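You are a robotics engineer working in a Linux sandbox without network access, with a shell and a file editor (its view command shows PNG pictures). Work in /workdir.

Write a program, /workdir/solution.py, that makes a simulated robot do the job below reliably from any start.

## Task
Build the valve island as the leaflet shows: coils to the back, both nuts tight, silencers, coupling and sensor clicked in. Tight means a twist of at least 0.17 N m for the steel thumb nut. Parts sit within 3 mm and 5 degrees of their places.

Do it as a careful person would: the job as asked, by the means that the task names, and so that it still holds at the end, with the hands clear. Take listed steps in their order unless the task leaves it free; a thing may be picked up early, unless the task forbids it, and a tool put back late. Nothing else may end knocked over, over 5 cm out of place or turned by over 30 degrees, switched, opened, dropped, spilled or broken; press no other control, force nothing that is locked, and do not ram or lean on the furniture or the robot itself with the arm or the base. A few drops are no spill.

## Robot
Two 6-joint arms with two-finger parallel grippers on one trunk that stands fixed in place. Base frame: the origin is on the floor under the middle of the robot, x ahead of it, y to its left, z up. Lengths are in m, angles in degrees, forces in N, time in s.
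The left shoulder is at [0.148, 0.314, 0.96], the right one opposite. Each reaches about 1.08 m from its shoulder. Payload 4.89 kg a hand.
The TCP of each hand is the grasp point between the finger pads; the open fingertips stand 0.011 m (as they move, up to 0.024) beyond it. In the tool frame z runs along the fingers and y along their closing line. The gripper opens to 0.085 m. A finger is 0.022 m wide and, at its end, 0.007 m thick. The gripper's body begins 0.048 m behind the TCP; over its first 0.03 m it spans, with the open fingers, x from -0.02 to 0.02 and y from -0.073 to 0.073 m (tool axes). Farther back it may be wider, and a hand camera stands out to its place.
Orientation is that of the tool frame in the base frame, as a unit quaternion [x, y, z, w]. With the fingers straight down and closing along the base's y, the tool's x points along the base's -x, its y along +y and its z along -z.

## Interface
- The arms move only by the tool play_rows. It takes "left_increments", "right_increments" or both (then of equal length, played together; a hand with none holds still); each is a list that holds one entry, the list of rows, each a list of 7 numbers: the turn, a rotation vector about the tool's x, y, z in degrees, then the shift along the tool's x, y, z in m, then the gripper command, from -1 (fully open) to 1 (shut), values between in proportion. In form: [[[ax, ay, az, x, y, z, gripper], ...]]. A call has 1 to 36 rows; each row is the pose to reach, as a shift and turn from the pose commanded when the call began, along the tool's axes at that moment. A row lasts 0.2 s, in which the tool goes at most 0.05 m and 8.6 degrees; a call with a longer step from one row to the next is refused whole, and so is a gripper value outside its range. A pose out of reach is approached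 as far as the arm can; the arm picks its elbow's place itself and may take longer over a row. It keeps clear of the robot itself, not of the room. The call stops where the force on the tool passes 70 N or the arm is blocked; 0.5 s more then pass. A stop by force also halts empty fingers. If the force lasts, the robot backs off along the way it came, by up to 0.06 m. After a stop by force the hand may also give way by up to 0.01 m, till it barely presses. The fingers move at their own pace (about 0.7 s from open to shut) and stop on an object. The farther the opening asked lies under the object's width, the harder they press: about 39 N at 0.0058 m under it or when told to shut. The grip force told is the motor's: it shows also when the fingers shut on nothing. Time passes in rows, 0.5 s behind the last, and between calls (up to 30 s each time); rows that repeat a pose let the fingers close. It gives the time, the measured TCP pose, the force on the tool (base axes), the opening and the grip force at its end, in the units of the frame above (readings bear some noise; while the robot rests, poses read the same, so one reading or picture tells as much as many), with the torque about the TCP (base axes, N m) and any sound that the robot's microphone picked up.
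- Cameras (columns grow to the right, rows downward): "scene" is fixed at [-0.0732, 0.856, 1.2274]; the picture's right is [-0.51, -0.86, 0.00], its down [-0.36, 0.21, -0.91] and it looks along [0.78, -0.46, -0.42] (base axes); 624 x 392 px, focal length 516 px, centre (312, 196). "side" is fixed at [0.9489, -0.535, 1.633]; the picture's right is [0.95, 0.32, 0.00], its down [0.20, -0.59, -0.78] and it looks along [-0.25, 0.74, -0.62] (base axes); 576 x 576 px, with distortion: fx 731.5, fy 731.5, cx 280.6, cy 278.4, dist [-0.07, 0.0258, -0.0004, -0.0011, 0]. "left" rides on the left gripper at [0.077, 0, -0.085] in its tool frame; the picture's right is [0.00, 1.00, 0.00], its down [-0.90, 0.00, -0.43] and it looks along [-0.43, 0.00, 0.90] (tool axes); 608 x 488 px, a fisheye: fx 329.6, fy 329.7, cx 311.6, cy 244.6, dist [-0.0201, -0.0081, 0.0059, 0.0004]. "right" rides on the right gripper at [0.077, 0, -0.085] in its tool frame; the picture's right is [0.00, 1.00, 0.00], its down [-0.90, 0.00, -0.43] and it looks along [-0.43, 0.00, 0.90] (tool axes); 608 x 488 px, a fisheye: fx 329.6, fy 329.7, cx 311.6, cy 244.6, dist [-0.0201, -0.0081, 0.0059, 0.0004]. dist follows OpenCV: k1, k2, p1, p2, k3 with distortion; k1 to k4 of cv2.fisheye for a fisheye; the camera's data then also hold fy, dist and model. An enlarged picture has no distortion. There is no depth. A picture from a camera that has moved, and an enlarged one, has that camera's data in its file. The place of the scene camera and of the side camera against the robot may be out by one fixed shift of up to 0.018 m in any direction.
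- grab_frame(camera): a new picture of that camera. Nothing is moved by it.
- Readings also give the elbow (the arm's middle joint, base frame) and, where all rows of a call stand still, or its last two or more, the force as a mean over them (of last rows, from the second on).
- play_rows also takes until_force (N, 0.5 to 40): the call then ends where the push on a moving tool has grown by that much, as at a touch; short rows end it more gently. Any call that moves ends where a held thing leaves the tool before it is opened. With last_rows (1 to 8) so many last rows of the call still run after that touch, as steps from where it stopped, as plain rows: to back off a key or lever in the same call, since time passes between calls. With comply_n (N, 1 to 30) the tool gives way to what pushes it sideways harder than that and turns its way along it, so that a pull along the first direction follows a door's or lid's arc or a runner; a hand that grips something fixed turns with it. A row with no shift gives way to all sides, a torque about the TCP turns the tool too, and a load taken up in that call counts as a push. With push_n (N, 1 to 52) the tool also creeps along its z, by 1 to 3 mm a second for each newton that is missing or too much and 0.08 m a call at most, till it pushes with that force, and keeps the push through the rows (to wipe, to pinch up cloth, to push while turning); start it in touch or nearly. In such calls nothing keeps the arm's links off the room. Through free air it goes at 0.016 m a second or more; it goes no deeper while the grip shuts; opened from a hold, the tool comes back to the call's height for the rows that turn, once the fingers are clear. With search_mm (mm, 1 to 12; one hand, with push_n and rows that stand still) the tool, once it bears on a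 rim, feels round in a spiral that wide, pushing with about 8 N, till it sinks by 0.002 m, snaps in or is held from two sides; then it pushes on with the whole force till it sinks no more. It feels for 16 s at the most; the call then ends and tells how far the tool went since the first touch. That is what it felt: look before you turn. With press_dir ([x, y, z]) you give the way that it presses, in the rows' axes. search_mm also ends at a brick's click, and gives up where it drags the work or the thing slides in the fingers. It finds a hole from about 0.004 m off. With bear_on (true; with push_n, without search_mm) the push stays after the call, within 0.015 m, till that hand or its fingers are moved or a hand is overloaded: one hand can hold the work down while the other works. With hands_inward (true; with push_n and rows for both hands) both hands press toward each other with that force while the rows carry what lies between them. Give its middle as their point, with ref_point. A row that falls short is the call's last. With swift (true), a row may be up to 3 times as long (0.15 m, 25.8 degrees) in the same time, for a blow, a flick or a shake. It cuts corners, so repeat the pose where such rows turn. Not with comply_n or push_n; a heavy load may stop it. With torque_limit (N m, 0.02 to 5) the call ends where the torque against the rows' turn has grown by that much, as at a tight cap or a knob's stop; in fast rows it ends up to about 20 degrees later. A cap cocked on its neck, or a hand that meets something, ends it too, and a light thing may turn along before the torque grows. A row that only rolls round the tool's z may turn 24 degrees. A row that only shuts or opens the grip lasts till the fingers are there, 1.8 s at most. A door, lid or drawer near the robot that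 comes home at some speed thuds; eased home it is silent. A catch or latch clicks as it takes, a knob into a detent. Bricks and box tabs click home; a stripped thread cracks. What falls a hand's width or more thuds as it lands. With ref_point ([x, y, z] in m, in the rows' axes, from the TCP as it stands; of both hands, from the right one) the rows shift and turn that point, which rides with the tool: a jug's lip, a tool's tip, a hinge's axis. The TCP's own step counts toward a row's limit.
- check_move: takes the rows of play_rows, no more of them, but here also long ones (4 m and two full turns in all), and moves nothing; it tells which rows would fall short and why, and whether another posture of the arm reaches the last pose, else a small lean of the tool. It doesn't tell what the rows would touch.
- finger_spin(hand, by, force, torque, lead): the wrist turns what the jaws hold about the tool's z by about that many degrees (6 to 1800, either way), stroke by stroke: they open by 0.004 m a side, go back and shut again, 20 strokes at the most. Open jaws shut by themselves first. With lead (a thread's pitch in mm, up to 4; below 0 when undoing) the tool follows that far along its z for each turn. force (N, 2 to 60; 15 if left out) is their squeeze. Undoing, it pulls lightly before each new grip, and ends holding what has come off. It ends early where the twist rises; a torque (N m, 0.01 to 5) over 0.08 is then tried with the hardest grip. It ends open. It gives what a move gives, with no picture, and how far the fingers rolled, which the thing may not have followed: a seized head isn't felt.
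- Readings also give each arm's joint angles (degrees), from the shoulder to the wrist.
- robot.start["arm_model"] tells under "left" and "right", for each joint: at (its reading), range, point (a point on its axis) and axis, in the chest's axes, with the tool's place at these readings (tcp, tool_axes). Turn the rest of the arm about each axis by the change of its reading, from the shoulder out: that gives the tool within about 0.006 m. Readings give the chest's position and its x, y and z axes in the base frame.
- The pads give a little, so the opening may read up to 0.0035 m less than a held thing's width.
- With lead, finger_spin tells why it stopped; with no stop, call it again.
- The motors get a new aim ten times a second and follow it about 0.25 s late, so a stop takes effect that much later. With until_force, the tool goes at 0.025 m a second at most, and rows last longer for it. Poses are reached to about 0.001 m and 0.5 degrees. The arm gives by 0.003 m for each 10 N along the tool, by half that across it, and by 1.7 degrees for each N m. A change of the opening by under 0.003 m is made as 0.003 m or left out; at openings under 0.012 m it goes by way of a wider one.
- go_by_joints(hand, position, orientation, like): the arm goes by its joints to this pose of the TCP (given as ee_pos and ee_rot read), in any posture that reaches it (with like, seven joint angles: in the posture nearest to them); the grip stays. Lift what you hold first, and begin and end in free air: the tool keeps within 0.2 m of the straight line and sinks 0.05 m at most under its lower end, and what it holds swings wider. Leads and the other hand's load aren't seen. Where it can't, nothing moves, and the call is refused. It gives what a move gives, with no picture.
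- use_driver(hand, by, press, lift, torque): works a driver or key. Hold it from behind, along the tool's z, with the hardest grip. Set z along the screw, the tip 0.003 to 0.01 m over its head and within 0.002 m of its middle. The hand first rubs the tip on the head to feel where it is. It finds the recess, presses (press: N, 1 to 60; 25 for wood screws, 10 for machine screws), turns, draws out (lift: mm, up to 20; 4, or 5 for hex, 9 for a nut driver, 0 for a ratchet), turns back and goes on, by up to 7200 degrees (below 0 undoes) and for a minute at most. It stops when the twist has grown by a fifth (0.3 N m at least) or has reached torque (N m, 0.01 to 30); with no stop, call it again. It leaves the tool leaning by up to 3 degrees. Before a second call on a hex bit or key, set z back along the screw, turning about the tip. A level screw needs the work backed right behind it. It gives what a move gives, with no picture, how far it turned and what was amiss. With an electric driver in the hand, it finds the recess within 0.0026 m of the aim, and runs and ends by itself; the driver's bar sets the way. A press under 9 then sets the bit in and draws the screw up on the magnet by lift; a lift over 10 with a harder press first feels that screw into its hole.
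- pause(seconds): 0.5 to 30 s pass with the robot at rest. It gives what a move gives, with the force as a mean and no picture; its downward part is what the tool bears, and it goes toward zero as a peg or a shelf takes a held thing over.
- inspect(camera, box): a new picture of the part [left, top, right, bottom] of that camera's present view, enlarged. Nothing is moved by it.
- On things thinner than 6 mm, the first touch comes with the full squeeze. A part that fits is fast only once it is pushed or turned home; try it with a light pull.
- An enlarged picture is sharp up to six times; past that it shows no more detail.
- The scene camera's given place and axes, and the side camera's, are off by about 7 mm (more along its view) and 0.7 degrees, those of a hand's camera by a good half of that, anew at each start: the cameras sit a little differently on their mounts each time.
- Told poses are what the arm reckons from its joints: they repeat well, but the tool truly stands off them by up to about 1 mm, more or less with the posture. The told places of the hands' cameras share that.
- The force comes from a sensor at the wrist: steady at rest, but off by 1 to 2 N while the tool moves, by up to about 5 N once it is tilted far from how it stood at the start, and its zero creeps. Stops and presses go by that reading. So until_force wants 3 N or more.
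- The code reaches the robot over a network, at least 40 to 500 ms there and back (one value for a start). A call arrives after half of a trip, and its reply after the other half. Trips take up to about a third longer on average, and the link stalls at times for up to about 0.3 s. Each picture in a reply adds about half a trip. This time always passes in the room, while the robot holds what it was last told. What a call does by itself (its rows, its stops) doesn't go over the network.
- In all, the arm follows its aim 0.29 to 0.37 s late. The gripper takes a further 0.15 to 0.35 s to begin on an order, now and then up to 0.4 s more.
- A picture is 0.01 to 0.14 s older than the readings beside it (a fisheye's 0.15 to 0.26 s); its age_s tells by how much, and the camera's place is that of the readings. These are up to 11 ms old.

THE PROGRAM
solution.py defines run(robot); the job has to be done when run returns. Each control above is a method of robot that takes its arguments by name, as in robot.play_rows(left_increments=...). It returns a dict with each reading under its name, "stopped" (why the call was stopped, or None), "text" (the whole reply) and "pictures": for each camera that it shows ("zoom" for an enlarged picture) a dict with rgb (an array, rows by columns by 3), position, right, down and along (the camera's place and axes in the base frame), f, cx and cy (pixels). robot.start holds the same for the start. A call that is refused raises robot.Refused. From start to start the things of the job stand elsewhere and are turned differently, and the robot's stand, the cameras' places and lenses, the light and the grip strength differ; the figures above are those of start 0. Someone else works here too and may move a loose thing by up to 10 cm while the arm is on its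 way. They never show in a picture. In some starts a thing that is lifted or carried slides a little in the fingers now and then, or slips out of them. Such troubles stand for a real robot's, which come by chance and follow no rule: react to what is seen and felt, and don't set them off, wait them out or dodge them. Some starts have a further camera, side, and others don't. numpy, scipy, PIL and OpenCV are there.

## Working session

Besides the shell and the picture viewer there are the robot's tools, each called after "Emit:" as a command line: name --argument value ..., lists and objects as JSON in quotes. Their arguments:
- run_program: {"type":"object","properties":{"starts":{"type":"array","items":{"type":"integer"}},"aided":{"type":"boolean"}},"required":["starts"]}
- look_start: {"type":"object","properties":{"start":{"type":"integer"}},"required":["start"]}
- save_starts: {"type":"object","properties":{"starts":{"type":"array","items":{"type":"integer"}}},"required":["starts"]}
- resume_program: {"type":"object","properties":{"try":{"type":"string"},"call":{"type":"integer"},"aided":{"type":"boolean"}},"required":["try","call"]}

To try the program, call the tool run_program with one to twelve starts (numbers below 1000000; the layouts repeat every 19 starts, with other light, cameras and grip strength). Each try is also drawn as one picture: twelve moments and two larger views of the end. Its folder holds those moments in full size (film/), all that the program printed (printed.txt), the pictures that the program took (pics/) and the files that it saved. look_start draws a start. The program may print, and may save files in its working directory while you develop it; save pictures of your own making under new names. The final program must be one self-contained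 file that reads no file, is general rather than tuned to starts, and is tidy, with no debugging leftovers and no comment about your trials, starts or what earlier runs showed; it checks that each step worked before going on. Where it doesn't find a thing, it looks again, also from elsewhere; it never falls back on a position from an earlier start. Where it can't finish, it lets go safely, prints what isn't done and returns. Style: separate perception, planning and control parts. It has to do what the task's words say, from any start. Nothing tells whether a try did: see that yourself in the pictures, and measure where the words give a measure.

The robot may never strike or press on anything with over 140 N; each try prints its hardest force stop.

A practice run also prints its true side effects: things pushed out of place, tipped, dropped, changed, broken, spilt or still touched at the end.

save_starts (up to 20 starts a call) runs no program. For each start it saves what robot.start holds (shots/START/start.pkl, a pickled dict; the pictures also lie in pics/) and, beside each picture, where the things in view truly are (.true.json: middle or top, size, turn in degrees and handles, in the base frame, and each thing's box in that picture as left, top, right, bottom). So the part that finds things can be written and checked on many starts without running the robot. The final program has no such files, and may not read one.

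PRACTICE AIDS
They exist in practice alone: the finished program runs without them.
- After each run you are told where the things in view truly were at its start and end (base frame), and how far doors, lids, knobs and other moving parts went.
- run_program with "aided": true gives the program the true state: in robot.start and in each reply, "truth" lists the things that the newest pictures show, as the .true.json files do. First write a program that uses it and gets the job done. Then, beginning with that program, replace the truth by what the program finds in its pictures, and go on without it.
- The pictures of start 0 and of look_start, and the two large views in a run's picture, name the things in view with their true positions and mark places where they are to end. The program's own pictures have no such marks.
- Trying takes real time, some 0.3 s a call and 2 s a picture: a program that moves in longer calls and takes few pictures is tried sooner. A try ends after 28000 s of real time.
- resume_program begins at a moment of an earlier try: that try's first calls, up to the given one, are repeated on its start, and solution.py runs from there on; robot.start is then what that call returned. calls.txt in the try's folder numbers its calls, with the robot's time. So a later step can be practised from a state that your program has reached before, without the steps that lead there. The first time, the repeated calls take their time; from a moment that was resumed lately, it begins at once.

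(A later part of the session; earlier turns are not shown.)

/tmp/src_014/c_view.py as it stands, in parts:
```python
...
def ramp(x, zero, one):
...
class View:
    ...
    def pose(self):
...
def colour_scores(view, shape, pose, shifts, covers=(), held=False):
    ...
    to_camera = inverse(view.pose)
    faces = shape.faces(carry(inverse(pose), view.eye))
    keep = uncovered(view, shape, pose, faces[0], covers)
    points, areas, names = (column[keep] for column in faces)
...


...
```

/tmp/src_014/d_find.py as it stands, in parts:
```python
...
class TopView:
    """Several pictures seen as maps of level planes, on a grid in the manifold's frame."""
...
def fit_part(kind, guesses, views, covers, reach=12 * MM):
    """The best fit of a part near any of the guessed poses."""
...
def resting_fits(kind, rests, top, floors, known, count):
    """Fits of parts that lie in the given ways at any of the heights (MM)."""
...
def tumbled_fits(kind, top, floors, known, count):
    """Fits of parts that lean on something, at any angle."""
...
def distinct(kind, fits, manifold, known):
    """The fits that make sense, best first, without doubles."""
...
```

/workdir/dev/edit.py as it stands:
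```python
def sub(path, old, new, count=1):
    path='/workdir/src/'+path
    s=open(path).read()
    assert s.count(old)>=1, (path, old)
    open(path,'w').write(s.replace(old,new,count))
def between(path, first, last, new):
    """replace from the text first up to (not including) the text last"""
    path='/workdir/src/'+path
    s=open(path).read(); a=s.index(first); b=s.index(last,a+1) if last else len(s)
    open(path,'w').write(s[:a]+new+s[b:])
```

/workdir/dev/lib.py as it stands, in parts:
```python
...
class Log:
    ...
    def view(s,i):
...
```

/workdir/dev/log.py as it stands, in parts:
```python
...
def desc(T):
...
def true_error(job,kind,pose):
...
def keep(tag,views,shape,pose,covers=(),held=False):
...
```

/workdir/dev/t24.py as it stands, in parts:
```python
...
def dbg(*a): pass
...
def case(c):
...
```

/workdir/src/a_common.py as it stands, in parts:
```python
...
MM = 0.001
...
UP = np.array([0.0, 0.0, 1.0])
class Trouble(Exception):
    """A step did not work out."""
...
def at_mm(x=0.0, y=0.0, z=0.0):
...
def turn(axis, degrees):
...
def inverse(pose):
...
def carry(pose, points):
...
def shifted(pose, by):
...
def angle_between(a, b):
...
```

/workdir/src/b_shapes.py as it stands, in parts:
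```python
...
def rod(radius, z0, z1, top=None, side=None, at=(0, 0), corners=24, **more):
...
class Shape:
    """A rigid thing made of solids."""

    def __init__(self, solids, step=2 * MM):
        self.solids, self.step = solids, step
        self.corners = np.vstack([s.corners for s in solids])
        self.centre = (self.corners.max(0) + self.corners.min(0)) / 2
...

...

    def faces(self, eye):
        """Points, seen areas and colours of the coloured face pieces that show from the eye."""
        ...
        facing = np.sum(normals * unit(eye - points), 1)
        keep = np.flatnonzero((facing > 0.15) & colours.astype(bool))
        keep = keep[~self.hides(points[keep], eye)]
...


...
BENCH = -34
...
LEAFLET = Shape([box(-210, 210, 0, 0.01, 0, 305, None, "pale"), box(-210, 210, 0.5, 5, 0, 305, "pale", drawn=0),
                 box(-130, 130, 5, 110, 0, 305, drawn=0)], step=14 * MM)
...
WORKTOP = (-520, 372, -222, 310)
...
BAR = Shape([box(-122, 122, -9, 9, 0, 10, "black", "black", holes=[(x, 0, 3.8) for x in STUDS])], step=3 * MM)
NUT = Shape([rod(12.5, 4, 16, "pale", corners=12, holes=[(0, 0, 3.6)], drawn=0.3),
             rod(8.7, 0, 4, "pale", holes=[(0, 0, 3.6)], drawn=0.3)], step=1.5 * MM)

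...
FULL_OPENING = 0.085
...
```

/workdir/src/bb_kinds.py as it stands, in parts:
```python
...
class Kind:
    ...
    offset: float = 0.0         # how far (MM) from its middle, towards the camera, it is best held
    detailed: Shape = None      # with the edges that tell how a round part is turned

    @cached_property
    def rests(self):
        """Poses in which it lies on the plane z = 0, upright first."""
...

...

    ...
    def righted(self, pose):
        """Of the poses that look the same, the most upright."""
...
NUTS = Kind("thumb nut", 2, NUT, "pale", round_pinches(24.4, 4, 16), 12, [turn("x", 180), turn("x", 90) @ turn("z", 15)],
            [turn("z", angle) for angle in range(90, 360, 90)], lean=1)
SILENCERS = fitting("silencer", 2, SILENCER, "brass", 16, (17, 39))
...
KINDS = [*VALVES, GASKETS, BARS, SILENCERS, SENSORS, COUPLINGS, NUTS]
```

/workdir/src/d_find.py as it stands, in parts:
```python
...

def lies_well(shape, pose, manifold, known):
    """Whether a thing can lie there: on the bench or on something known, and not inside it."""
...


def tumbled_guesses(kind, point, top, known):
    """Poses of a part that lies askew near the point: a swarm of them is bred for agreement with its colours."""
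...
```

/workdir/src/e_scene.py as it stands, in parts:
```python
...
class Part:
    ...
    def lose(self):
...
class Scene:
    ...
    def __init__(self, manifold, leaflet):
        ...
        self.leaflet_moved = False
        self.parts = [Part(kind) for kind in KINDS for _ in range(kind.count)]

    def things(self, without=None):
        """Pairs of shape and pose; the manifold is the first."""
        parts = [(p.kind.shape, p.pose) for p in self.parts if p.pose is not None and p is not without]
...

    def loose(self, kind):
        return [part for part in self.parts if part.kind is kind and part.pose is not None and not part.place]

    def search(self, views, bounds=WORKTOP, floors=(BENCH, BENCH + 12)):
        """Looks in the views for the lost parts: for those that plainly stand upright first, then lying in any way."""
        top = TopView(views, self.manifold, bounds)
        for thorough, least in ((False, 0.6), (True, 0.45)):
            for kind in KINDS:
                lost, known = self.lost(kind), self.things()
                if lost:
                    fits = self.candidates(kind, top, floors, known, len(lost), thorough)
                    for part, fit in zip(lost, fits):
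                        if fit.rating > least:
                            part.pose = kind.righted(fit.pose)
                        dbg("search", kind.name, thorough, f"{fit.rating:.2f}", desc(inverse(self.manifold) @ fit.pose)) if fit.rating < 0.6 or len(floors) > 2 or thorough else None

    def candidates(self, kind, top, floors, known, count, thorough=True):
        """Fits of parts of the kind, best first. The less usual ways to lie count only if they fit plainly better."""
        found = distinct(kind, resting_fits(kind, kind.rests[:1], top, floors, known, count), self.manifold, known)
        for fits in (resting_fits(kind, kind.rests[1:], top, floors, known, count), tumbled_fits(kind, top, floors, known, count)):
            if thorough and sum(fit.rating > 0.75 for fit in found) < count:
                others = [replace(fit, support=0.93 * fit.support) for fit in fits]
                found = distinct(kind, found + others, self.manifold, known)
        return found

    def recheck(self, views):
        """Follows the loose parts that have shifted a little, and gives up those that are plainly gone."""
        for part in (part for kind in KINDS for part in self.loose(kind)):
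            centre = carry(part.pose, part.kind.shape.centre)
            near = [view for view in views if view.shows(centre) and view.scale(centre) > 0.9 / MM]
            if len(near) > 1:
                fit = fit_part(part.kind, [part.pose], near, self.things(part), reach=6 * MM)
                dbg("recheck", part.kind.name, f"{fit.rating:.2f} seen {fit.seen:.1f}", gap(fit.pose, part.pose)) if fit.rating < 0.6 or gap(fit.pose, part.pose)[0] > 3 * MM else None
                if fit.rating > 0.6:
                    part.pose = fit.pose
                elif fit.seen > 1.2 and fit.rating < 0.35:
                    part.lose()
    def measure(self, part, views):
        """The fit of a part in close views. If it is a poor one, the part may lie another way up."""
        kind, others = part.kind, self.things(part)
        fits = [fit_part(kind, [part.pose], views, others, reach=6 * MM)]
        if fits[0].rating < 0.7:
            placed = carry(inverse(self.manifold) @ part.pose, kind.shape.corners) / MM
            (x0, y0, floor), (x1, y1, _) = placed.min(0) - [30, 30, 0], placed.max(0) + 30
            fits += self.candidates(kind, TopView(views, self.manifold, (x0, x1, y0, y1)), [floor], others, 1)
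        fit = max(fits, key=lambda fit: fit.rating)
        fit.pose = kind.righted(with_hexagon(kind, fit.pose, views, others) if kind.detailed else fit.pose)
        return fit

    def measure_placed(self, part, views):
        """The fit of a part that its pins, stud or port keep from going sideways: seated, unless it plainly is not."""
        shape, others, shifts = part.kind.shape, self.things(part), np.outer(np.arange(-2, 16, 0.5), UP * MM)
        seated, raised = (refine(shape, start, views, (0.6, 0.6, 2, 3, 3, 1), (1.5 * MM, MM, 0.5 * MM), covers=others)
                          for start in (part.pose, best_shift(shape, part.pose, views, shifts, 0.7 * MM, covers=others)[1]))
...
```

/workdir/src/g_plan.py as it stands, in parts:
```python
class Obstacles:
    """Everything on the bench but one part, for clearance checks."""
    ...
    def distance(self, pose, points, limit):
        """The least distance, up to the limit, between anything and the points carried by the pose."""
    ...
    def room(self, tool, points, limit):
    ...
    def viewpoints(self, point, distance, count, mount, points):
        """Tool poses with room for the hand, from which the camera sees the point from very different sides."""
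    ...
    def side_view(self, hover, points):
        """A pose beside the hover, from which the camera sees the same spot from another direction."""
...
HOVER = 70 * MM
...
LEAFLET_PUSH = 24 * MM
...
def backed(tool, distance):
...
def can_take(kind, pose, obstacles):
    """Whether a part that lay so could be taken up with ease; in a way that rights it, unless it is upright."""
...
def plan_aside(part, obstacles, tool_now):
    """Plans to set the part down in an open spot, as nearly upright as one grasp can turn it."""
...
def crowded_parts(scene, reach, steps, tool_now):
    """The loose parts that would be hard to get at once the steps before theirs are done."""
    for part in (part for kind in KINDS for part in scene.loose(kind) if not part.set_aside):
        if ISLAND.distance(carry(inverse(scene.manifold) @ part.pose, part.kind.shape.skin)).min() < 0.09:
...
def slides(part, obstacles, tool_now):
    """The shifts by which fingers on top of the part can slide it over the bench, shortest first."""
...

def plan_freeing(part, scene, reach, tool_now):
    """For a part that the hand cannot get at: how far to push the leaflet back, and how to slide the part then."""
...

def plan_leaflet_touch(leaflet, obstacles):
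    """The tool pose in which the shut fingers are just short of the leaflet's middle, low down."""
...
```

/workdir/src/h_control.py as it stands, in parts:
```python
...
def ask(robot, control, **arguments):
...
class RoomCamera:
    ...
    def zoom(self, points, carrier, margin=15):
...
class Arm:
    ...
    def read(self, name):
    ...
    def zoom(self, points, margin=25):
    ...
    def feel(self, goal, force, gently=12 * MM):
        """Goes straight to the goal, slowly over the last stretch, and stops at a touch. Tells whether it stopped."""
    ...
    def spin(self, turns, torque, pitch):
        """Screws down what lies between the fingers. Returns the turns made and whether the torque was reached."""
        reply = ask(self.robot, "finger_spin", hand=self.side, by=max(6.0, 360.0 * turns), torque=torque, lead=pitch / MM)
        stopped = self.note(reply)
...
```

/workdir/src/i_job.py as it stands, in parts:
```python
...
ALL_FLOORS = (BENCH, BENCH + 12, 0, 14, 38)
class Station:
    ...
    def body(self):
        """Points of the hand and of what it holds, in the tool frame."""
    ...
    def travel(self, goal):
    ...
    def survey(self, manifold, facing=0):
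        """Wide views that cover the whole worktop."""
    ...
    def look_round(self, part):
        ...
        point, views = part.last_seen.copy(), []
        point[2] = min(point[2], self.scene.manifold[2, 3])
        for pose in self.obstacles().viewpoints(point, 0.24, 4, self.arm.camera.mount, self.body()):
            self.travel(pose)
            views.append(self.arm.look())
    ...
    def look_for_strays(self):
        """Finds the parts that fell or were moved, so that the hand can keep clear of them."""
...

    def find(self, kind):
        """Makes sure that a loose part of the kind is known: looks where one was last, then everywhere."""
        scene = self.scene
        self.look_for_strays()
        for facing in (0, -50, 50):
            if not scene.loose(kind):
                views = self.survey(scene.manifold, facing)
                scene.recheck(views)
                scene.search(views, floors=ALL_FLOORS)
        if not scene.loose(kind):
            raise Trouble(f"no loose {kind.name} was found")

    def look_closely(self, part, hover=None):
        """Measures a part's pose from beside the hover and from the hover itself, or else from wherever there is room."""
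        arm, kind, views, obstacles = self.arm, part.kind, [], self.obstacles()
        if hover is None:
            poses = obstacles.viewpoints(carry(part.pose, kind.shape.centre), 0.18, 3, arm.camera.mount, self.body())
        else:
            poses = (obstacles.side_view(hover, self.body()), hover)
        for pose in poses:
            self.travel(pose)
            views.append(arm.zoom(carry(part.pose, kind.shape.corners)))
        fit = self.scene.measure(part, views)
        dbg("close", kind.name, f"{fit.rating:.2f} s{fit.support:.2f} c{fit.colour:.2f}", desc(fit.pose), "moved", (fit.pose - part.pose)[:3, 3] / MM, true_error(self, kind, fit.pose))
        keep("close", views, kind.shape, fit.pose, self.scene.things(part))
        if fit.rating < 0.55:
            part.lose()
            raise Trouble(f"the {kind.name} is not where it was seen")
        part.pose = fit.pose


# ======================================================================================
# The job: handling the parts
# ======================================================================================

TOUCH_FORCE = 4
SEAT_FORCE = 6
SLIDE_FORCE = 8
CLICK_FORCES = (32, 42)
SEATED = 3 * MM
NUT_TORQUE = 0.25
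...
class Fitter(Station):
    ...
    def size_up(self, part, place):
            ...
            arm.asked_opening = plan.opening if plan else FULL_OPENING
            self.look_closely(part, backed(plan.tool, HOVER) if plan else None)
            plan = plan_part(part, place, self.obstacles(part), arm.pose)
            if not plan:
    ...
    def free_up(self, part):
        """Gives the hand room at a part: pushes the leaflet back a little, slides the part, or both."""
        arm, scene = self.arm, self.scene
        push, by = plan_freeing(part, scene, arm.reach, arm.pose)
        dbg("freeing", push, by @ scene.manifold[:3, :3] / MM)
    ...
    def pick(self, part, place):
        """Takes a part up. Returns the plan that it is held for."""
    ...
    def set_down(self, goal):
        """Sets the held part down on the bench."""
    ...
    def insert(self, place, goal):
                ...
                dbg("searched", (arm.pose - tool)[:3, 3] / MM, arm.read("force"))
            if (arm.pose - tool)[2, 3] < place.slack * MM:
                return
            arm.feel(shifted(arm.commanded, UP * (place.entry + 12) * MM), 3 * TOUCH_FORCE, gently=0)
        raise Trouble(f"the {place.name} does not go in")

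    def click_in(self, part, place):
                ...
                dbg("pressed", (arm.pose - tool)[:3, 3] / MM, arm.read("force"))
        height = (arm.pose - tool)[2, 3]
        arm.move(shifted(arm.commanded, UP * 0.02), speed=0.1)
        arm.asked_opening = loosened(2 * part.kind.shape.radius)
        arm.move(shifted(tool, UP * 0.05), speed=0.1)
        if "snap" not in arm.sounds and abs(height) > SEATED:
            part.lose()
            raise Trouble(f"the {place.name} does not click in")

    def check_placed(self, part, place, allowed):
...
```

```bash
cd /workdir && python3 - <<'E'
exec(open('dev/edit.py').read())
sub('b_shapes.py','''NUT = Shape([rod(12.5, 4, 16, "pale", corners=12, holes=[(0, 0, 3.6)], drawn=0.3),
             rod(8.7, 0, 4, "pale", holes=[(0, 0, 3.6)], drawn=0.3)], step=1.5 * MM)''',
'''NUT = Shape([rod(12.5, 4, 16, "pale", "pale", corners=12, holes=[(0, 0, 3.6)], drawn=0.3),
             rod(8.7, 0, 4, "pale", holes=[(0, 0, 3.6)], drawn=0.3)], step=1.5 * MM, shiny=True)''')
sub('b_shapes.py','''    """A rigid thing made of solids."""

    def __init__(self, solids, step=2 * MM):
        self.solids, self.step = solids, step
''','''    """A rigid thing made of solids. A shiny one mirrors the bench, and shows its colour only where it faces up."""

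    def __init__(self, solids, step=2 * MM, shiny=False):
        self.solids, self.step, self.shiny = solids, step, shiny
''')
sub('b_shapes.py','''    def faces(self, eye):''','''    def faces(self, eye, up):''')
sub('b_shapes.py','''np.flatnonzero((facing > 0.15) & colours.astype(bool))''','''np.flatnonzero((facing > 0.15) & colours.astype(bool) & (normals @ up > (0.4 if self.shiny else -2)))''')
sub('c_view.py','shape.faces(carry(inverse(pose), view.eye))','shape.faces(carry(inverse(pose), view.eye), pose[2, :3])')
E
grep -n "\.faces(" -r src dev | head; python3 dev/t24.py | cut -c1-170
```

```text
src/c_view.py:269:    faces = shape.faces(carry(inverse(pose), view.eye), pose[2, :3])
dev/col.py:22:            pts,ar,names=sh.faces(carry(inverse(P),v.eye)); uv=v.project(carry(P,pts))
0 016_start1013 tilt 0 z 0.7280 r0.91 s0.91 c1.00 gap -0.4 tilt   0 | r0.45 s0.45 c1.00 gap  2.2 tilt 176 | r0.29 s0.29 c0.86 gap -5.1 tilt  82
1 016_start1013 tilt 0 z 0.7280 r0.92 s0.92 c1.00 gap -0.7 tilt   0 | r0.50 s0.50 c1.00 gap  2.8 tilt 180 | r0.28 s0.28 c0.87 gap -6.1 tilt  83
2 016_start1013 tilt 90 z 0.7320 r0.31 s0.32 c0.74 gap -9.5 tilt   0 | r0.16 s0.23 c0.51 gap  5.7 tilt 180 | r0.88 s0.88 c0.88 gap -0.7 tilt  90
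3 016_start1017 tilt 0 z 0.7280 r0.92 s0.92 c1.00 gap -0.3 tilt   0 | r0.51 s0.51 c1.00 gap  3.6 tilt 180 | r0.31 s0.31 c0.82 gap-10.3 tilt  92
4 016_start1017 tilt 0 z 0.7280 r0.88 s0.88 c1.00 gap -0.5 tilt   0 | r0.43 s0.43 c0.97 gap  3.2 tilt 180 | r0.33 s0.33 c0.94 gap -4.3 tilt  75
5 016_start1017 tilt 0 z 0.7280 r0.88 s0.88 c1.00 gap  0.0 tilt   0 | r0.38 s0.38 c1.00 gap  3.9 tilt 180 | r0.34 s0.34 c0.94 gap  0.2 tilt 108
6 016_start1017 tilt 180 z 0.7280 r0.87 s0.87 c0.98 gap -3.6 tilt   0 | r0.77 s0.77 c1.00 gap  0.5 tilt 180 | r0.34 s0.34 c0.84 gap -5.6 tilt  84
7 016_start1017 tilt 180 z 0.7280 r0.92 s0.92 c0.98 gap -4.1 tilt   0 | r0.84 s0.84 c1.00 gap -0.0 tilt 180 | r0.42 s0.42 c0.85 gap -8.7 tilt  88
8 016_start1018 tilt 0 z 0.7280 r0.93 s0.93 c1.00 gap  0.4 tilt   0 | r0.41 s0.41 c0.89 gap  3.1 tilt 172 | r0.33 s0.33 c0.96 gap -1.7 tilt 107
9 016_start1018 tilt 0 z 0.7280 r0.96 s0.96 c1.00 gap -0.5 tilt   0 | r0.54 s0.54 c1.00 gap  3.4 tilt 180 | r0.36 s0.36 c0.82 gap-10.5 tilt  91
10 016_start1018 tilt 180 z 0.7280 r0.91 s0.91 c0.97 gap -4.1 tilt   0 | r0.77 s0.77 c1.00 gap  0.0 tilt 180 | r0.36 s0.36 c0.86 gap -8.1 tilt  90
11 016_start1019 tilt 0 z 0.7280 r0.87 s0.87 c1.00 gap -0.4 tilt   0 | r0.48 s0.48 c1.00 gap  3.2 tilt 180 | r0.33 s0.33 c0.82 gap-10.1 tilt  91
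12 016_start1019 tilt 0 z 0.7280 r0.94 s0.94 c1.00 gap -0.4 tilt   0 | r0.49 s0.49 c1.00 gap  3.6 tilt 180 | r0.30 s0.30 c0.88 gap -4.7 tilt  90
13 016_start1019 tilt 0 z 0.7280 r0.91 s0.91 c1.00 gap -0.4 tilt   0 | r0.40 s0.40 c1.00 gap  4.5 tilt 180 | r0.32 s0.32 c0.76 gap -8.7 tilt  91
14 016_start1019 tilt 180 z 0.7280 r0.86 s0.86 c0.98 gap -3.0 tilt   0 | r0.71 s0.71 c1.00 gap  0.9 tilt 180 | r0.29 s0.29 c0.84 gap -3.9 tilt  84
15 016_start1019 tilt 180 z 0.7280 r0.88 s0.88 c0.94 gap -3.6 tilt   0 | r0.76 s0.76 c0.95 gap  0.4 tilt 180 | r0.34 s0.34 c0.81 gap -7.9 tilt  88
16 016_start1021 tilt 0 z 0.7280 r0.95 s0.95 c1.00 gap  0.1 tilt   0 | r0.51 s0.51 c1.00 gap  4.1 tilt 180 | r0.31 s0.31 c0.83 gap -8.4 tilt  90
17 016_start1021 tilt 0 z 0.7280 r0.90 s0.90 c1.00 gap  0.8 tilt   0 | r0.39 s0.39 c1.00 gap  4.6 tilt 180 | r0.31 s0.31 c0.98 gap -1.7 tilt 108
18 014_start1008 tilt 0 z 0.7280 r0.88 s0.88 c1.00 gap -0.5 tilt   0 | r0.46 s0.46 c1.00 gap  3.4 tilt 180 | r0.29 s0.29 c0.85 gap -3.1 tilt  83
19 014_start1008 tilt 0 z 0.7280 r0.94 s0.94 c1.00 gap -0.5 tilt   0 | r0.48 s0.48 c1.00 gap  3.5 tilt 180 | r0.31 s0.31 c0.83 gap -9.7 tilt  92
20 014_start1011 tilt 0 z 0.7280 r0.95 s0.95 c1.00 gap -0.5 tilt   0 | r0.52 s0.52 c1.00 gap  3.4 tilt 180 | r0.29 s0.29 c0.83 gap -9.3 tilt  91
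21 014_start1011 tilt 0 z 0.7280 r0.96 s0.96 c1.00 gap  0.6 tilt   0 | r0.54 s0.54 c1.00 gap  4.6 tilt 180 | r0.26 s0.26 c0.80 gap -7.7 tilt  94
22 014_start1011 tilt 0 z 0.7280 r0.96 s0.96 c0.92 gap -0.1 tilt   0 | r0.51 s0.51 c0.88 gap  3.7 tilt 180 | r0.31 s0.31 c0.91 gap -2.5 tilt 107
23 014_start1022 tilt 0 z 0.7280 r0.94 s0.94 c1.00 gap -0.3 tilt   0 | r0.50 s0.50 c1.00 gap  3.6 tilt 180 | r0.35 s0.35 c0.82 gap-10.6 tilt  90
24 014_start1022 tilt 0 z 0.7280 r0.92 s0.92 c1.00 gap -0.3 tilt   0 | r0.49 s0.49 c1.00 gap  3.6 tilt 180 | r0.27 s0.27 c0.84 gap-10.1 tilt  90
25 014_start1023 tilt 0 z 0.7280 r0.94 s0.94 c1.00 gap -0.1 tilt   0 | r0.52 s0.52 c1.00 gap  3.9 tilt 180 | r0.30 s0.30 c0.83 gap -8.9 tilt  92
26 014_start1023 tilt 0 z 0.7280 r0.95 s0.95 c1.00 gap -0.0 tilt   0 | r0.53 s0.53 c1.00 gap  3.9 tilt 180 | r0.29 s0.29 c0.82 gap -9.9 tilt  92
27 012_start1024 tilt 0 z 0.7280 r0.93 s0.93 c1.00 gap  0.4 tilt   0 | r0.45 s0.45 c1.00 gap  4.4 tilt 180 | r0.35 s0.35 c0.95 gap -1.6 tilt 108
```

View /tmp/a.png

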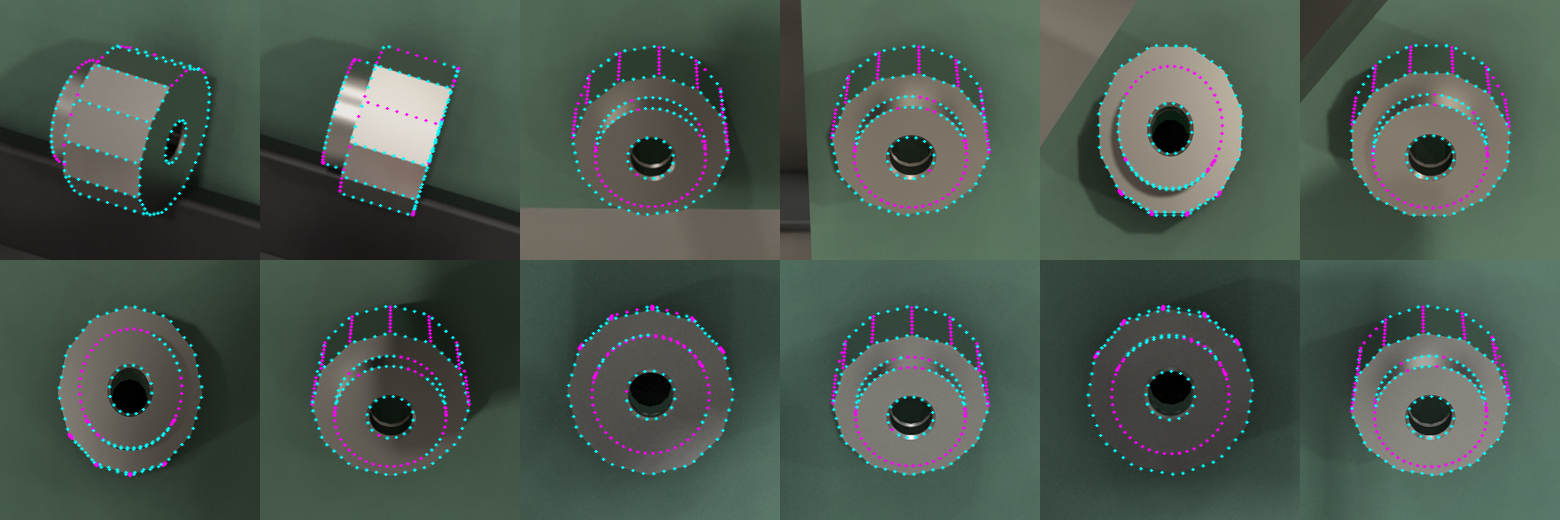

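```bash
cd /workdir && for s in 1012 1014 1024 1021 1013; do echo "#### $s"; cat runs/016_start$s/printed.txt | uniq -c | head -20; grep -n -E "DROPPED|search|TROUBLE|recheck|freeing" runs/016_start$s/dbg.txt | cut -c1-150 | tail -16; done
```

```text
#### 1012
      1 blue valve: the blue valve slipped out of the fingers
      1 back silencer: the silencer slipped out of the fingers
      1 back silencer: the silencer is caught on something
      1 sensor: the sensor slipped out of the fingers
      5 sensor: the hand cannot get at the sensor
      1 Stopped: the sensor could not be built in.
      1 Not done: sensor, coupling, hold-down bar, left nut, right nut, tightening the nuts
59:DROPPED blue valve [ 291.5 -133.7   38. ] yaw 159.9 tilt 14.2
60:TROUBLE the blue valve slipped out of the fingers 
61:search blue valve True 0.81 [318.3 -62.9 -23.4] yaw -164.2 tilt 90.0
107:DROPPED silencer [294.1 -21.8  39.7] yaw -0.6 tilt 14.3
108:TROUBLE the silencer slipped out of the fingers 
109:search silencer True 0.71 [286.5   3.  -25.5] yaw -174.2 tilt 92.1
114:TROUBLE the silencer is caught on something 
115:search silencer False 0.74 [171.9  40.2 -35.3] yaw -0.1 tilt 0.0
164:DROPPED sensor [-185.8   45.    39.2] yaw 10.4 tilt 14.1
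165:TROUBLE the sensor slipped out of the fingers 
166:search sensor True 0.71 [-219.2  205.   -10.2] yaw -6.5 tilt 97.4
168:TROUBLE the hand cannot get at the sensor 
170:TROUBLE the hand cannot get at the sensor 
172:TROUBLE the hand cannot get at the sensor 
174:TROUBLE the hand cannot get at the sensor 
176:TROUBLE the hand cannot get at the sensor 
#### 1014
      1 gasket 2: the gasket slipped out of the fingers
      5 gasket 4: the hand cannot get at the gasket
      1 Stopped: the gasket 4 could not be built in.
      1 Not done: gasket 4, blue valve, red valve, yellow valve, green valve, back silencer, front silencer, sensor, coupling, hold-down bar, left nut, right nut, tightening the nuts
20:DROPPED gasket [ -37.2 -107.7   53.5] yaw 6.6 tilt 14.0
21:TROUBLE the gasket slipped out of the fingers 
22:search gasket False 0.79 [ -33.2 -107.8  -27. ] yaw 4.6 tilt 32.6
41:TROUBLE the hand cannot get at the gasket 
43:TROUBLE the hand cannot get at the gasket 
45:TROUBLE the hand cannot get at the gasket 
47:TROUBLE the hand cannot get at the gasket 
49:TROUBLE the hand cannot get at the gasket 
#### 1024
      1 red valve: the red valve slipped out of the fingers
      1 green valve: the green valve slipped out of the fingers
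      5 sensor: the hand cannot get at the sensor
      1 Stopped: the sensor could not be built in.
      1 Not done: sensor, coupling, hold-down bar, left nut, right nut, tightening the nuts
7:search thumb nut False 0.26 [-495.5  158.2  -32.7] yaw -0.8 tilt 0.0
8:search thumb nut True 0.67 [245.2 248.5 -14.8] yaw 3.8 tilt 180.0
59:DROPPED red valve [-206.4  -41.7   43.1] yaw 112.3 tilt 12.6
60:TROUBLE the red valve slipped out of the fingers 
61:recheck sensor 0.05 seen 2.7 (np.float64(0.008637697658447359), np.float64(0.4966016409064852))
62:search red valve True 0.77 [-219.5  -27.7  -23.5] yaw 68.2 tilt 89.8
63:search sensor True 0.67 [-245.4   42.   -25.5] yaw 88.3 tilt 90.0
96:DROPPED green valve [-11.3 -38.4  56.7] yaw 42.0 tilt 18.6
97:TROUBLE the green valve slipped out of the fingers 
98:search green valve True 0.80 [-119.3  -98.7  -23.8] yaw 86.0 tilt 76.4
146:TROUBLE the hand cannot get at the sensor 
148:TROUBLE the hand cannot get at the sensor 
150:TROUBLE the hand cannot get at the sensor 
152:TROUBLE the hand cannot get at the sensor 
154:TROUBLE the hand cannot get at the sensor 
#### 1021
      1 gasket 1: the gasket slipped out of the fingers
      1 gasket 2: the gasket slipped out of the fingers
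      1 yellow valve: the yellow valve slipped out of the fingers
      1 green valve: the green valve slipped out of the fingers
      1 left nut: the thumb nut slipped out of the fingers
      5 right nut: no loose thumb nut was found
      1 Stopped: the right nut could not be built in.
      1 Not done: right nut, tightening the nuts
216:TROUBLE no loose thumb nut was found 
217:search thumb nut True 0.29 [-63.  -80.4 -38.6] yaw 0.1 tilt 0.0
218:search thumb nut True 0.35 [-61.4 -81.4 -34.3] yaw 11.0 tilt 6.6
219:search thumb nut False 0.21 [353.8 295.5 -37.7] yaw 1.9 tilt 0.0
220:search thumb nut True 0.30 [-62.8 -79.4 -36.2] yaw 4.6 tilt 0.0
221:TROUBLE no loose thumb nut was found 
222:search thumb nut False 0.21 [352.  292.8 -34.2] yaw 1.4 tilt 0.0
223:search thumb nut True 0.32 [-62.8 -79.7 -36.2] yaw 2.9 tilt 0.0
224:TROUBLE no loose thumb nut was found 
225:search thumb nut False 0.20 [302.2 291.8 -33.5] yaw 0.3 tilt 0.0
226:search thumb nut True 0.30 [-63.  -79.7 -36.7] yaw 5.4 tilt 0.0
227:TROUBLE no loose thumb nut was found 
228:search thumb nut True 0.24 [-300.6  303.2  -35.8] yaw 0.9 tilt 0.0
229:search thumb nut False 0.17 [345.3 298.2 -37.4] yaw 0.2 tilt 0.0
230:search thumb nut True 0.33 [-64.8 -79.  -35.1] yaw 1.4 tilt 6.3
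231:TROUBLE no loose thumb nut was found 
#### 1013
      1 gasket 4: the gasket slipped out of the fingers
      1 right nut: the thumb nut slipped out of the fingers
      1 solution.py:970: RuntimeWarning: invalid value encountered in divide
      1   return agreeing / facing
      1 right nut: the thumb nut is not where it was seen
      5 right nut: no loose thumb nut was found
      1 Stopped: the right nut could not be built in.
      1 Not done: right nut, tightening the nuts
177:search thumb nut True 0.19 [-222.6  289.7  -33.2] yaw 1.1 tilt 0.0
178:search thumb nut False 0.42 [-19.8 -68.8 -31. ] yaw -0.4 tilt 0.0
179:search thumb nut True 0.42 [-19.8 -68.8 -31. ] yaw -0.4 tilt 0.0
180:TROUBLE no loose thumb nut was found 
181:search thumb nut True 0.18 [-243.9  287.2  -29.8] yaw -0.5 tilt 0.0
182:search thumb nut True 0.22 [-222.1  290.2  -33.5] yaw 2.1 tilt 0.0
183:search thumb nut False 0.37 [-18.8 -69.7 -32.4] yaw -2.6 tilt 0.0
184:search thumb nut True 0.37 [-18.8 -69.7 -32.4] yaw -2.6 tilt 0.0
185:TROUBLE no loose thumb nut was found 
186:search thumb nut False 0.40 [-19.6 -68.9 -31.8] yaw 2.4 tilt 0.0
187:search thumb nut True 0.40 [-19.6 -68.9 -31.8] yaw 2.4 tilt 0.0
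188:TROUBLE no loose thumb nut was found 
189:search thumb nut True 0.24 [-221.4  290.6  -34.4] yaw 2.1 tilt 0.0
190:search thumb nut False 0.37 [-19.4 -69.  -32.1] yaw 4.9 tilt 0.0
191:search thumb nut True 0.37 [-19.4 -69.  -32.1] yaw 4.9 tilt 0.0
192:TROUBLE no loose thumb nut was found 
```

```bash
cd /workdir && cp -r src /tmp/src_016 && python3 - <<'E'
exec(open('dev/edit.py').read())
between('d_find.py','def lies_well(','def tumbled_guesses','''def support_gap(shape, pose, manifold, known):
    """How far a thing floats above what would bear it; below zero if it is sunk into it. The leaflet bears nothing."""
    points = carry(pose, shape.skin)
    distances = [(other.distance(carry(inverse(place), points)).min(), other) for other, place in known]
    return min(points[:, 2].min() - manifold[2, 3] - BENCH * MM,
               *(distance for distance, other in distances if other is not LEAFLET or distance < -5 * MM))


def lies_well(shape, pose, manifold, known):
    """Whether a thing can lie there: on the bench or on something known, and not inside it."""
    x, y, _ = carry(inverse(manifold) @ pose, shape.centre) / MM
    on_worktop = WORKTOP[0] < x < WORKTOP[1] and WORKTOP[2] < y < WORKTOP[3]
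    return on_worktop and abs(support_gap(shape, pose, manifold, known)) < 5 * MM


''')
sub('d_find.py','return agreeing / facing','return agreeing / np.maximum(facing, 1)')
sub('bb_kinds.py','''    detailed: Shape = None      # with the edges that tell how a round part is turned
''','''    detailed: Shape = None      # with the edges that tell how a round part is turned
    lookalikes: tuple = ()      # moves after which it looks nearly the same
''')
sub('bb_kinds.py','''range(90, 360, 90)], lean=1)''','''range(90, 360, 90)], lean=1, lookalikes=(at_mm(z=20) @ turn("x", 180),))''')
sub('e_scene.py','''        self.parts = [Part(kind) for kind in KINDS for _ in range(kind.count)]
''','''        self.parts = [Part(kind) for kind in KINDS for _ in range(kind.count)]
        self.leads = {}         # for each kind, the fits of the last search that were too poor to count
        self.refuted = []       # kinds and spots where a close look showed no such part
''')
between('e_scene.py','    def loose(self','    def recheck','''    def loose(self, kind):
        return [part for part in self.parts if part.kind is kind and part.pose is not None and not part.place]

    def all_loose(self):
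        return [part for kind in KINDS for part in self.loose(kind)]

    def refutations(self, kind, pose):
        centre = carry(pose, kind.shape.centre)
        return sum(other is kind and np.linalg.norm(spot - centre) < 15 * MM for other, spot in self.refuted)

    def search(self, views, bounds=WORKTOP, floors=(BENCH, BENCH + 12)):
        """Looks in the views for the lost parts: for those that plainly stand upright first, then lying in any way."""
        top = TopView(views, self.manifold, bounds)
        for thorough, least in ((False, 0.6), (True, 0.45)):
            for kind in KINDS:
                lost, known = self.lost(kind), self.things()
                if lost:
                    fits = self.candidates(kind, top, floors, known, len(lost), thorough)
                    fits = [fit for fit in fits if self.refutations(kind, fit.pose) < 2]
                    self.leads[kind] = [fit for fit in fits if 0.2 < fit.rating <= least]
                    for part, fit in zip(lost, fits):
                        if fit.rating > least:
                            part.pose, part.last_seen = kind.righted(fit.pose), None
                        dbg("search", kind.name, thorough, f"{fit.rating:.2f}", desc(inverse(self.manifold) @ fit.pose)) if fit.rating < 0.6 or len(floors) > 2 or thorough else None

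    def candidates(self, kind, top, floors, known, count, thorough=True):
        """Fits of parts of the kind, best first. The less usual ways to lie count only if they fit plainly better."""
        found = distinct(kind, resting_fits(kind, kind.rests[:1], top, floors, known, count), self.manifold, known)
        for fits in (resting_fits(kind, kind.rests[1:], top, floors, known, count),
                     tumbled_fits(kind, top, floors, known, count)):
            if thorough and sum(fit.rating > 0.75 for fit in found) < count:
                others = [replace(fit, support=0.93 * fit.support) for fit in fits]
                found = distinct(kind, found + others, self.manifold, known)
        return found

''')
sub('e_scene.py','for part in (part for kind in KINDS for part in self.loose(kind)):','for part in self.all_loose():')
between('e_scene.py','        kind, others = part.kind, self.things(part)','        fit.pose = kind.righted(with_hex','''        kind, others = part.kind, self.things(part)

        def merit(fit):
            floating = abs(support_gap(kind.shape, fit.pose, self.manifold, others))
            return fit.rating * (1 - 0.5 * ramp(floating, 1.2 * MM, 3.7 * MM))

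        fits = [fit_part(kind, [part.pose], views, others, reach=6 * MM)]
        if fits[0].rating < 0.7:
            placed = carry(inverse(self.manifold) @ part.pose, kind.shape.corners) / MM
            (x0, y0, floor), (x1, y1, _) = placed.min(0) - [30, 30, 0], placed.max(0) + 30
            fits += self.candidates(kind, TopView(views, self.manifold, (x0, x1, y0, y1)), [floor], others, 1)
        fit = max(fits, key=lambda fit: fit.rating)
        fit = max([fit, *(fit_part(kind, [fit.pose @ move], views, others, reach=3 * MM) for move in kind.lookalikes)], key=merit)
''')
sub('g_plan.py','''    for part in (part for kind in KINDS for part in scene.loose(kind) if not part.set_aside):''','''    for part in (part for part in scene.all_loose() if not part.set_aside):''')
between('g_plan.py','def plan_freeing','def plan_leaflet_touch','''def part_in_the_way(part, scene, reach, tool_now):
    """A loose neighbour that can be set aside, and without which the hand could get at the part."""
    points = carry(part.pose, part.kind.shape.skin)
    for other in scene.all_loose():
        if other is not part and other.kind.shape.distance(carry(inverse(other.pose), points)).min() < 60 * MM:
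            changed = copy(scene)
            changed.parts = [rest for rest in scene.parts if rest is not other]
            if (plan_aside(part, Obstacles(changed, reach, part), tool_now)
                    and plan_aside(other, Obstacles(scene, reach, other), tool_now)):
                return other
    return None


def plan_freeing(part, scene, reach, tool_now):
    """For a part that the hand cannot get at: how far to push the leaflet back, and how to slide the part then.

    If nothing is sure to help, the part is slid to where it has the most room.
    """
    chances = []
    for push in (0,) if scene.leaflet_moved else (0, LEAFLET_PUSH):
        changed = copy(scene)
        changed.leaflet = shifted(scene.leaflet, scene.manifold[:3, 1] * push)
        obstacles = Obstacles(changed, reach, part)
        for by in slides(part, obstacles, tool_now):
            if (push or by.any()) and can_take(part.kind, shifted(part.pose, by), obstacles):
                return push, by
            if by.any() and not push:
                chances.append((obstacles.distance(shifted(part.pose, by), part.kind.shape.skin, 50 * MM), by))
    if not chances:
        raise Trouble(f"the hand cannot get at the {part.kind.name}")
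    return 0, max(chances, key=lambda chance: chance[0])[1]


''')
sub('h_control.py','''        reply = ask(self.robot, "finger_spin", hand=self.side, by=max(6.0, 360.0 * turns), torque=torque, lead=pitch / MM)''',
'''        angle = float(np.clip(360 * turns, 6, 1800))
        reply = ask(self.robot, "finger_spin", hand=self.side, by=angle, torque=torque, lead=pitch / MM)''')
sub('i_job.py','''        point[2] = min(point[2], self.scene.manifold[2, 3])
''','''        point[2] = min(point[2], self.scene.manifold[2, 3])
        self.arm.asked_opening = FULL_OPENING
''')
between('i_job.py','    def find(self, kind)','# =====','''    def find(self, kind):
        """Makes sure that a loose part of the kind is known: looks where one was last, then everywhere."""
        scene = self.scene
        self.look_for_strays()
        for facing in (0, -50, 50):
            if not scene.loose(kind):
                views = self.survey(scene.manifold, facing)
                scene.recheck(views)
                scene.search(views, floors=ALL_FLOORS)
                self.follow_leads(kind)
        if not scene.loose(kind):
            raise Trouble(f"no loose {kind.name} was found")

    def follow_leads(self, kind):
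        """Looks closely at what might be a lost part of the kind."""
        scene = self.scene
        for lead in scene.leads.pop(kind, [])[:3]:
            if not scene.loose(kind) and not scene.refutations(kind, lead.pose):
                part = scene.lost(kind)[0]
                part.pose = lead.pose
                if not self.look_closely(part):
                    part.last_seen = None

    def look_closely(self, part, hover=None):
        """Measures a part's pose from the hover and from beside it, or else from wherever there is room.

        Tells whether the part is there.
        """
        arm, kind, views, obstacles = self.arm, part.kind, [], self.obstacles()
        if hover is None:
            poses = obstacles.viewpoints(carry(part.pose, kind.shape.centre), 0.18, 3, arm.camera.mount, self.body())
        else:
            poses = (obstacles.side_view(hover, self.body()), hover)
        for pose in poses:
            self.travel(pose)
            views.append(arm.zoom(carry(part.pose, kind.shape.corners)))
        fit = self.scene.measure(part, views)
        dbg("close", kind.name, f"{fit.rating:.2f} s{fit.support:.2f} c{fit.colour:.2f}", desc(fit.pose), "moved", (fit.pose - part.pose)[:3, 3] / MM, true_error(self, kind, fit.pose))
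        keep("close", views, kind.shape, fit.pose, self.scene.things(part))
        if fit.rating < 0.55:
            part.lose()
            self.scene.refuted.append((kind, part.last_seen))
            return False
        part.pose = fit.pose
        return True


''')
sub('i_job.py','''            self.look_closely(part, backed(plan.tool, HOVER) if plan else None)
''','''            if not self.look_closely(part, backed(plan.tool, HOVER) if plan else None):
                raise Trouble(f"the {part.kind.name} is not where it was seen")
''')
sub('i_job.py','''        """Gives the hand room at a part: pushes the leaflet back a little, slides the part, or both."""
        arm, scene = self.arm, self.scene
''','''        """Gives the hand room at a part: sets a neighbour aside, or pushes the leaflet back and slides the part."""
        arm, scene = self.arm, self.scene
        neighbour = part_in_the_way(part, scene, arm.reach, arm.pose)
        if neighbour:
            dbg("in the way", neighbour.kind.name)
            self.set_down(self.pick(neighbour, None).goal)
            return
''')
sub('i_job.py','''            if (arm.pose - tool)[2, 3] < place.slack * MM:
                return
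            arm.feel(shifted(arm.commanded, UP * (place.entry + 12) * MM), 3 * TOUCH_FORCE, gently=0)
''','''            height = (arm.pose - tool)[2, 3]
            slid_on = place.kind is NUTS and height < 2 * MM
            if height < place.slack * MM and not slid_on:
                return
            arm.feel(shifted(arm.commanded, UP * (place.entry + 12) * MM), 3 * TOUCH_FORCE, gently=0)
            if slid_on:
                raise Trouble(f"the {place.name} does not meet the thread")
''')
E
grep -h "^down" -A0 runs/01[1-6]*/dbg.txt | wc -l
for f in runs/01[1-6]*/dbg.txt; do awk '/^== (left|right) nut/{p=1} p&&/^(down|searched)/{print FILENAME, $0}' $f; done | cut -c6-90 | head -50
python3 dev/names.py; cat > dev/t26.py <<'E'
exec(open('/workdir/dev/t24.py').read().split("if __name__")[0])
for n,c in enumerate(C):
    d,t,V,sc=case(c); out=[]
    for rest,dz in ((NUTS.rests[0],0),(NUTS.rests[0],-4),(NUTS.rests[1],0)):
        part=sc.lost(NUTS)[0]; g=shifted(rest,(np.array(t['centre'])-carry(rest,NUT.centre))*[1,1,0]+[.001,.001,sc.manifold[2,3]+(BENCH+dz)*MM]); part.pose=g
        t0=time.time(); f=sc.measure(part,V); part.pose=None
        out.append(f"{f.rating:.2f} tilt {angle_between(f.pose[:3,2],UP):3.0f} err {np.linalg.norm(carry(f.pose,NUT.centre)-t['centre'])/MM:.1f} {time.time()-t0:.0f}s")
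    print(n,t['tilt'],' | '.join(out))
E
python3 dev/t26.py
```

```text
597
011_start3/dbg.txt down [ 0.47  0.2  15.89] [-0.9, 0.5, 1.0]
011_start3/dbg.txt searched [-2.03 -1.5   5.89] [-0.8, 1.1, 0.9]
011_start3/dbg.txt down [ 0.22 -0.04 16.02] [-1.1, 0.9, 1.1]
011_start3/dbg.txt searched [-1.78 -0.94  6.12] [-1.5, 0.4, 1.4]
011_start6/dbg.txt down [ 0.54 -0.12 15.98] [-1.2, 0.8, 1.1]
011_start6/dbg.txt searched [-1.36 -1.52  6.08] [-1.1, 0.9, 1.3]
011_start6/dbg.txt down [-0.05 -0.16 15.99] [0.2, 1.4, 0.8]
011_start6/dbg.txt searched [-1.65 -1.16  5.99] [-0.8, 0.7, 1.8]
012_start1015/dbg.txt down [ 0.12 -0.1   5.52] [0.1, 0.3, 0.7]
012_start1015/dbg.txt down [-0.28 -0.12  5.68] [0.0, 0.3, 0.6]
012_start1020/dbg.txt down [ 0.3  -0.11  5.65] [0.1, -0.1, 0.0]
012_start1020/dbg.txt down [0.13 0.49 5.8 ] [-0.1, -0.2, -0.1]
012_start1024/dbg.txt down [-0.42 -0.69  6.74] [0.0, -0.3, -0.3]
014_start1008/dbg.txt down [0.45 0.21 5.57] [-0.6, -0.4, -0.2]
014_start1008/dbg.txt down [0.28 0.3  5.05] [-0.8, -0.2, -0.1]
014_start1011/dbg.txt down [ 0.33 -0.1   6.11] [-0.1, 0.0, 1.1]
014_start1011/dbg.txt down [ 0.16 -0.09  5.53] [0.2, 0.4, 1.2]
014_start1016/dbg.txt down [ 0.31 -0.38  5.9 ] [0.0, -0.2, -0.3]
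014_start1016/dbg.txt down [0.12 0.33 5.27] [-0.6, -0.5, -0.5]
014_start1022/dbg.txt down [0.26 0.4  5.48] [0.1, -0.2, -0.3]
014_start1022/dbg.txt down [-0.18  0.15  5.9 ] [-0.4, 0.5, -0.3]
014_start1023/dbg.txt down [0.42 0.2  5.72] [0.0, -0.9, 0.0]
014_start1023/dbg.txt down [0.24 0.21 5.75] [-0.5, -0.6, 1.0]
014_start1025/dbg.txt down [0.42 0.74 5.15] [0.6, 0.7, 0.9]
014_start1025/dbg.txt down [-0.46  0.06  5.84] [0.7, 0.3, 0.8]
016_start1013/dbg.txt down [0.38 0.24 4.73] [-0.3, -0.5, 0.5]
016_start1017/dbg.txt down [ 0.13 -0.02  6.03] [0.2, -0.1, 0.2]
016_start1017/dbg.txt down [ 0.14  0.21 13.47] [-0.2, 0.0, 0.8]
016_start1017/dbg.txt searched [-0.76 -0.09 -2.03] [0.2, 0.1, 1.4]
016_start1018/dbg.txt down [ 0.06 -0.03  6.22] [0.0, 1.0, 1.4]
016_start1018/dbg.txt down [ 0.43 -0.02 -2.42] [0.3, 0.3, 0.6]
016_start1019/dbg.txt down [ 0.08 -0.23 -2.51] [0.2, -0.1, -0.1]
016_start1019/dbg.txt down [ 0.25  0.19 -2.35] [0.1, -0.6, -0.1]
016_start1021/dbg.txt down [0.26 0.12 5.85] [0.6, -0.5, 0.4]
unused: ['_sys', 'valve']
unused methods: []
0 0 0.91 tilt   0 err 1.6 0s | 0.91 tilt   0 err 1.6 0s | 0.90 tilt   1 err 1.7 1s
1 0 0.91 tilt   0 err 1.8 0s | 0.91 tilt   0 err 1.8 0s | 0.91 tilt   0 err 1.8 1s
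2 90 0.82 tilt  90 err 0.9 2s | 0.82 tilt  90 err 0.9 1s | 0.82 tilt  90 err 0.9 1s
3 0 0.92 tilt   0 err 0.7 0s | 0.92 tilt   0 err 0.7 0s | 0.91 tilt   0 err 0.7 0s
4 0 0.88 tilt   0 err 1.0 0s | 0.88 tilt   0 err 1.0 0s | 0.89 tilt   0 err 0.9 0s
5 0 0.88 tilt   0 err 0.5 0s | 0.88 tilt   0 err 0.5 0s | 0.88 tilt   0 err 0.6 0s
6 180 0.77 tilt 180 err 0.8 0s | 0.77 tilt 180 err 0.8 0s | 0.77 tilt 180 err 0.8 0s
7 180 0.84 tilt 180 err 0.5 0s | 0.84 tilt 180 err 0.5 0s | 0.84 tilt 180 err 0.5 0s
8 0 0.93 tilt   0 err 0.5 0s | 0.92 tilt   0 err 0.5 0s | 0.92 tilt   0 err 0.5 0s
9 0 0.95 tilt   0 err 1.0 0s | 0.95 tilt   0 err 1.0 0s | 0.96 tilt   0 err 1.0 0s
10 180 0.77 tilt 180 err 0.7 0s | 0.78 tilt 180 err 0.7 0s | 0.77 tilt 180 err 0.7 0s
11 0 0.85 tilt   0 err 0.5 0s | 0.85 tilt   0 err 0.5 0s | 0.89 tilt   0 err 0.4 0s
12 0 0.94 tilt   0 err 0.4 0s | 0.95 tilt   0 err 0.4 0s | 0.95 tilt   0 err 0.4 0s
13 0 0.91 tilt   0 err 0.8 0s | 0.91 tilt   0 err 0.8 0s | 0.91 tilt   0 err 0.8 0s
14 180 0.71 tilt 180 err 1.2 1s | 0.71 tilt 180 err 1.2 0s | 0.72 tilt 180 err 1.2 0s
15 180 0.76 tilt 180 err 0.8 0s | 0.76 tilt 180 err 0.8 0s | 0.76 tilt 180 err 0.7 0s
16 0 0.95 tilt   0 err 1.0 0s | 0.95 tilt   0 err 0.9 0s | 0.94 tilt   0 err 1.0 0s
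17 0 0.90 tilt   0 err 0.6 0s | 0.90 tilt   0 err 0.6 0s | 0.89 tilt   0 err 0.6 0s
18 0 0.88 tilt   0 err 1.4 0s | 0.88 tilt   0 err 1.4 0s | 0.87 tilt   0 err 1.3 0s
19 0 0.94 tilt   0 err 1.4 0s | 0.94 tilt   0 err 1.4 0s | 0.93 tilt   0 err 1.4 0s
20 0 0.95 tilt   0 err 1.4 0s | 0.95 tilt   0 err 1.4 0s | 0.95 tilt   0 err 1.4 0s
21 0 0.96 tilt   0 err 1.2 0s | 0.96 tilt   0 err 1.2 0s | 0.96 tilt   0 err 1.1 0s
22 0 0.96 tilt   0 err 0.4 0s | 0.96 tilt   0 err 0.4 0s | 0.96 tilt   0 err 0.4 0s
23 0 0.94 tilt   0 err 0.6 0s | 0.94 tilt   0 err 0.6 0s | 0.92 tilt   0 err 0.6 0s
24 0 0.92 tilt   0 err 1.0 0s | 0.91 tilt   0 err 1.0 0s | 0.92 tilt   0 err 1.0 0s
25 0 0.94 tilt   0 err 0.5 0s | 0.94 tilt   0 err 0.5 0s | 0.93 tilt   0 err 0.5 0s
26 0 0.95 tilt   0 err 0.4 0s | 0.95 tilt   0 err 0.4 0s | 0.92 tilt   0 err 0.4 0s
27 0 0.93 tilt   0 err 0.8 0s | 0.93 tilt   0 err 0.8 0s | 0.92 tilt   0 err 0.8 0s
```

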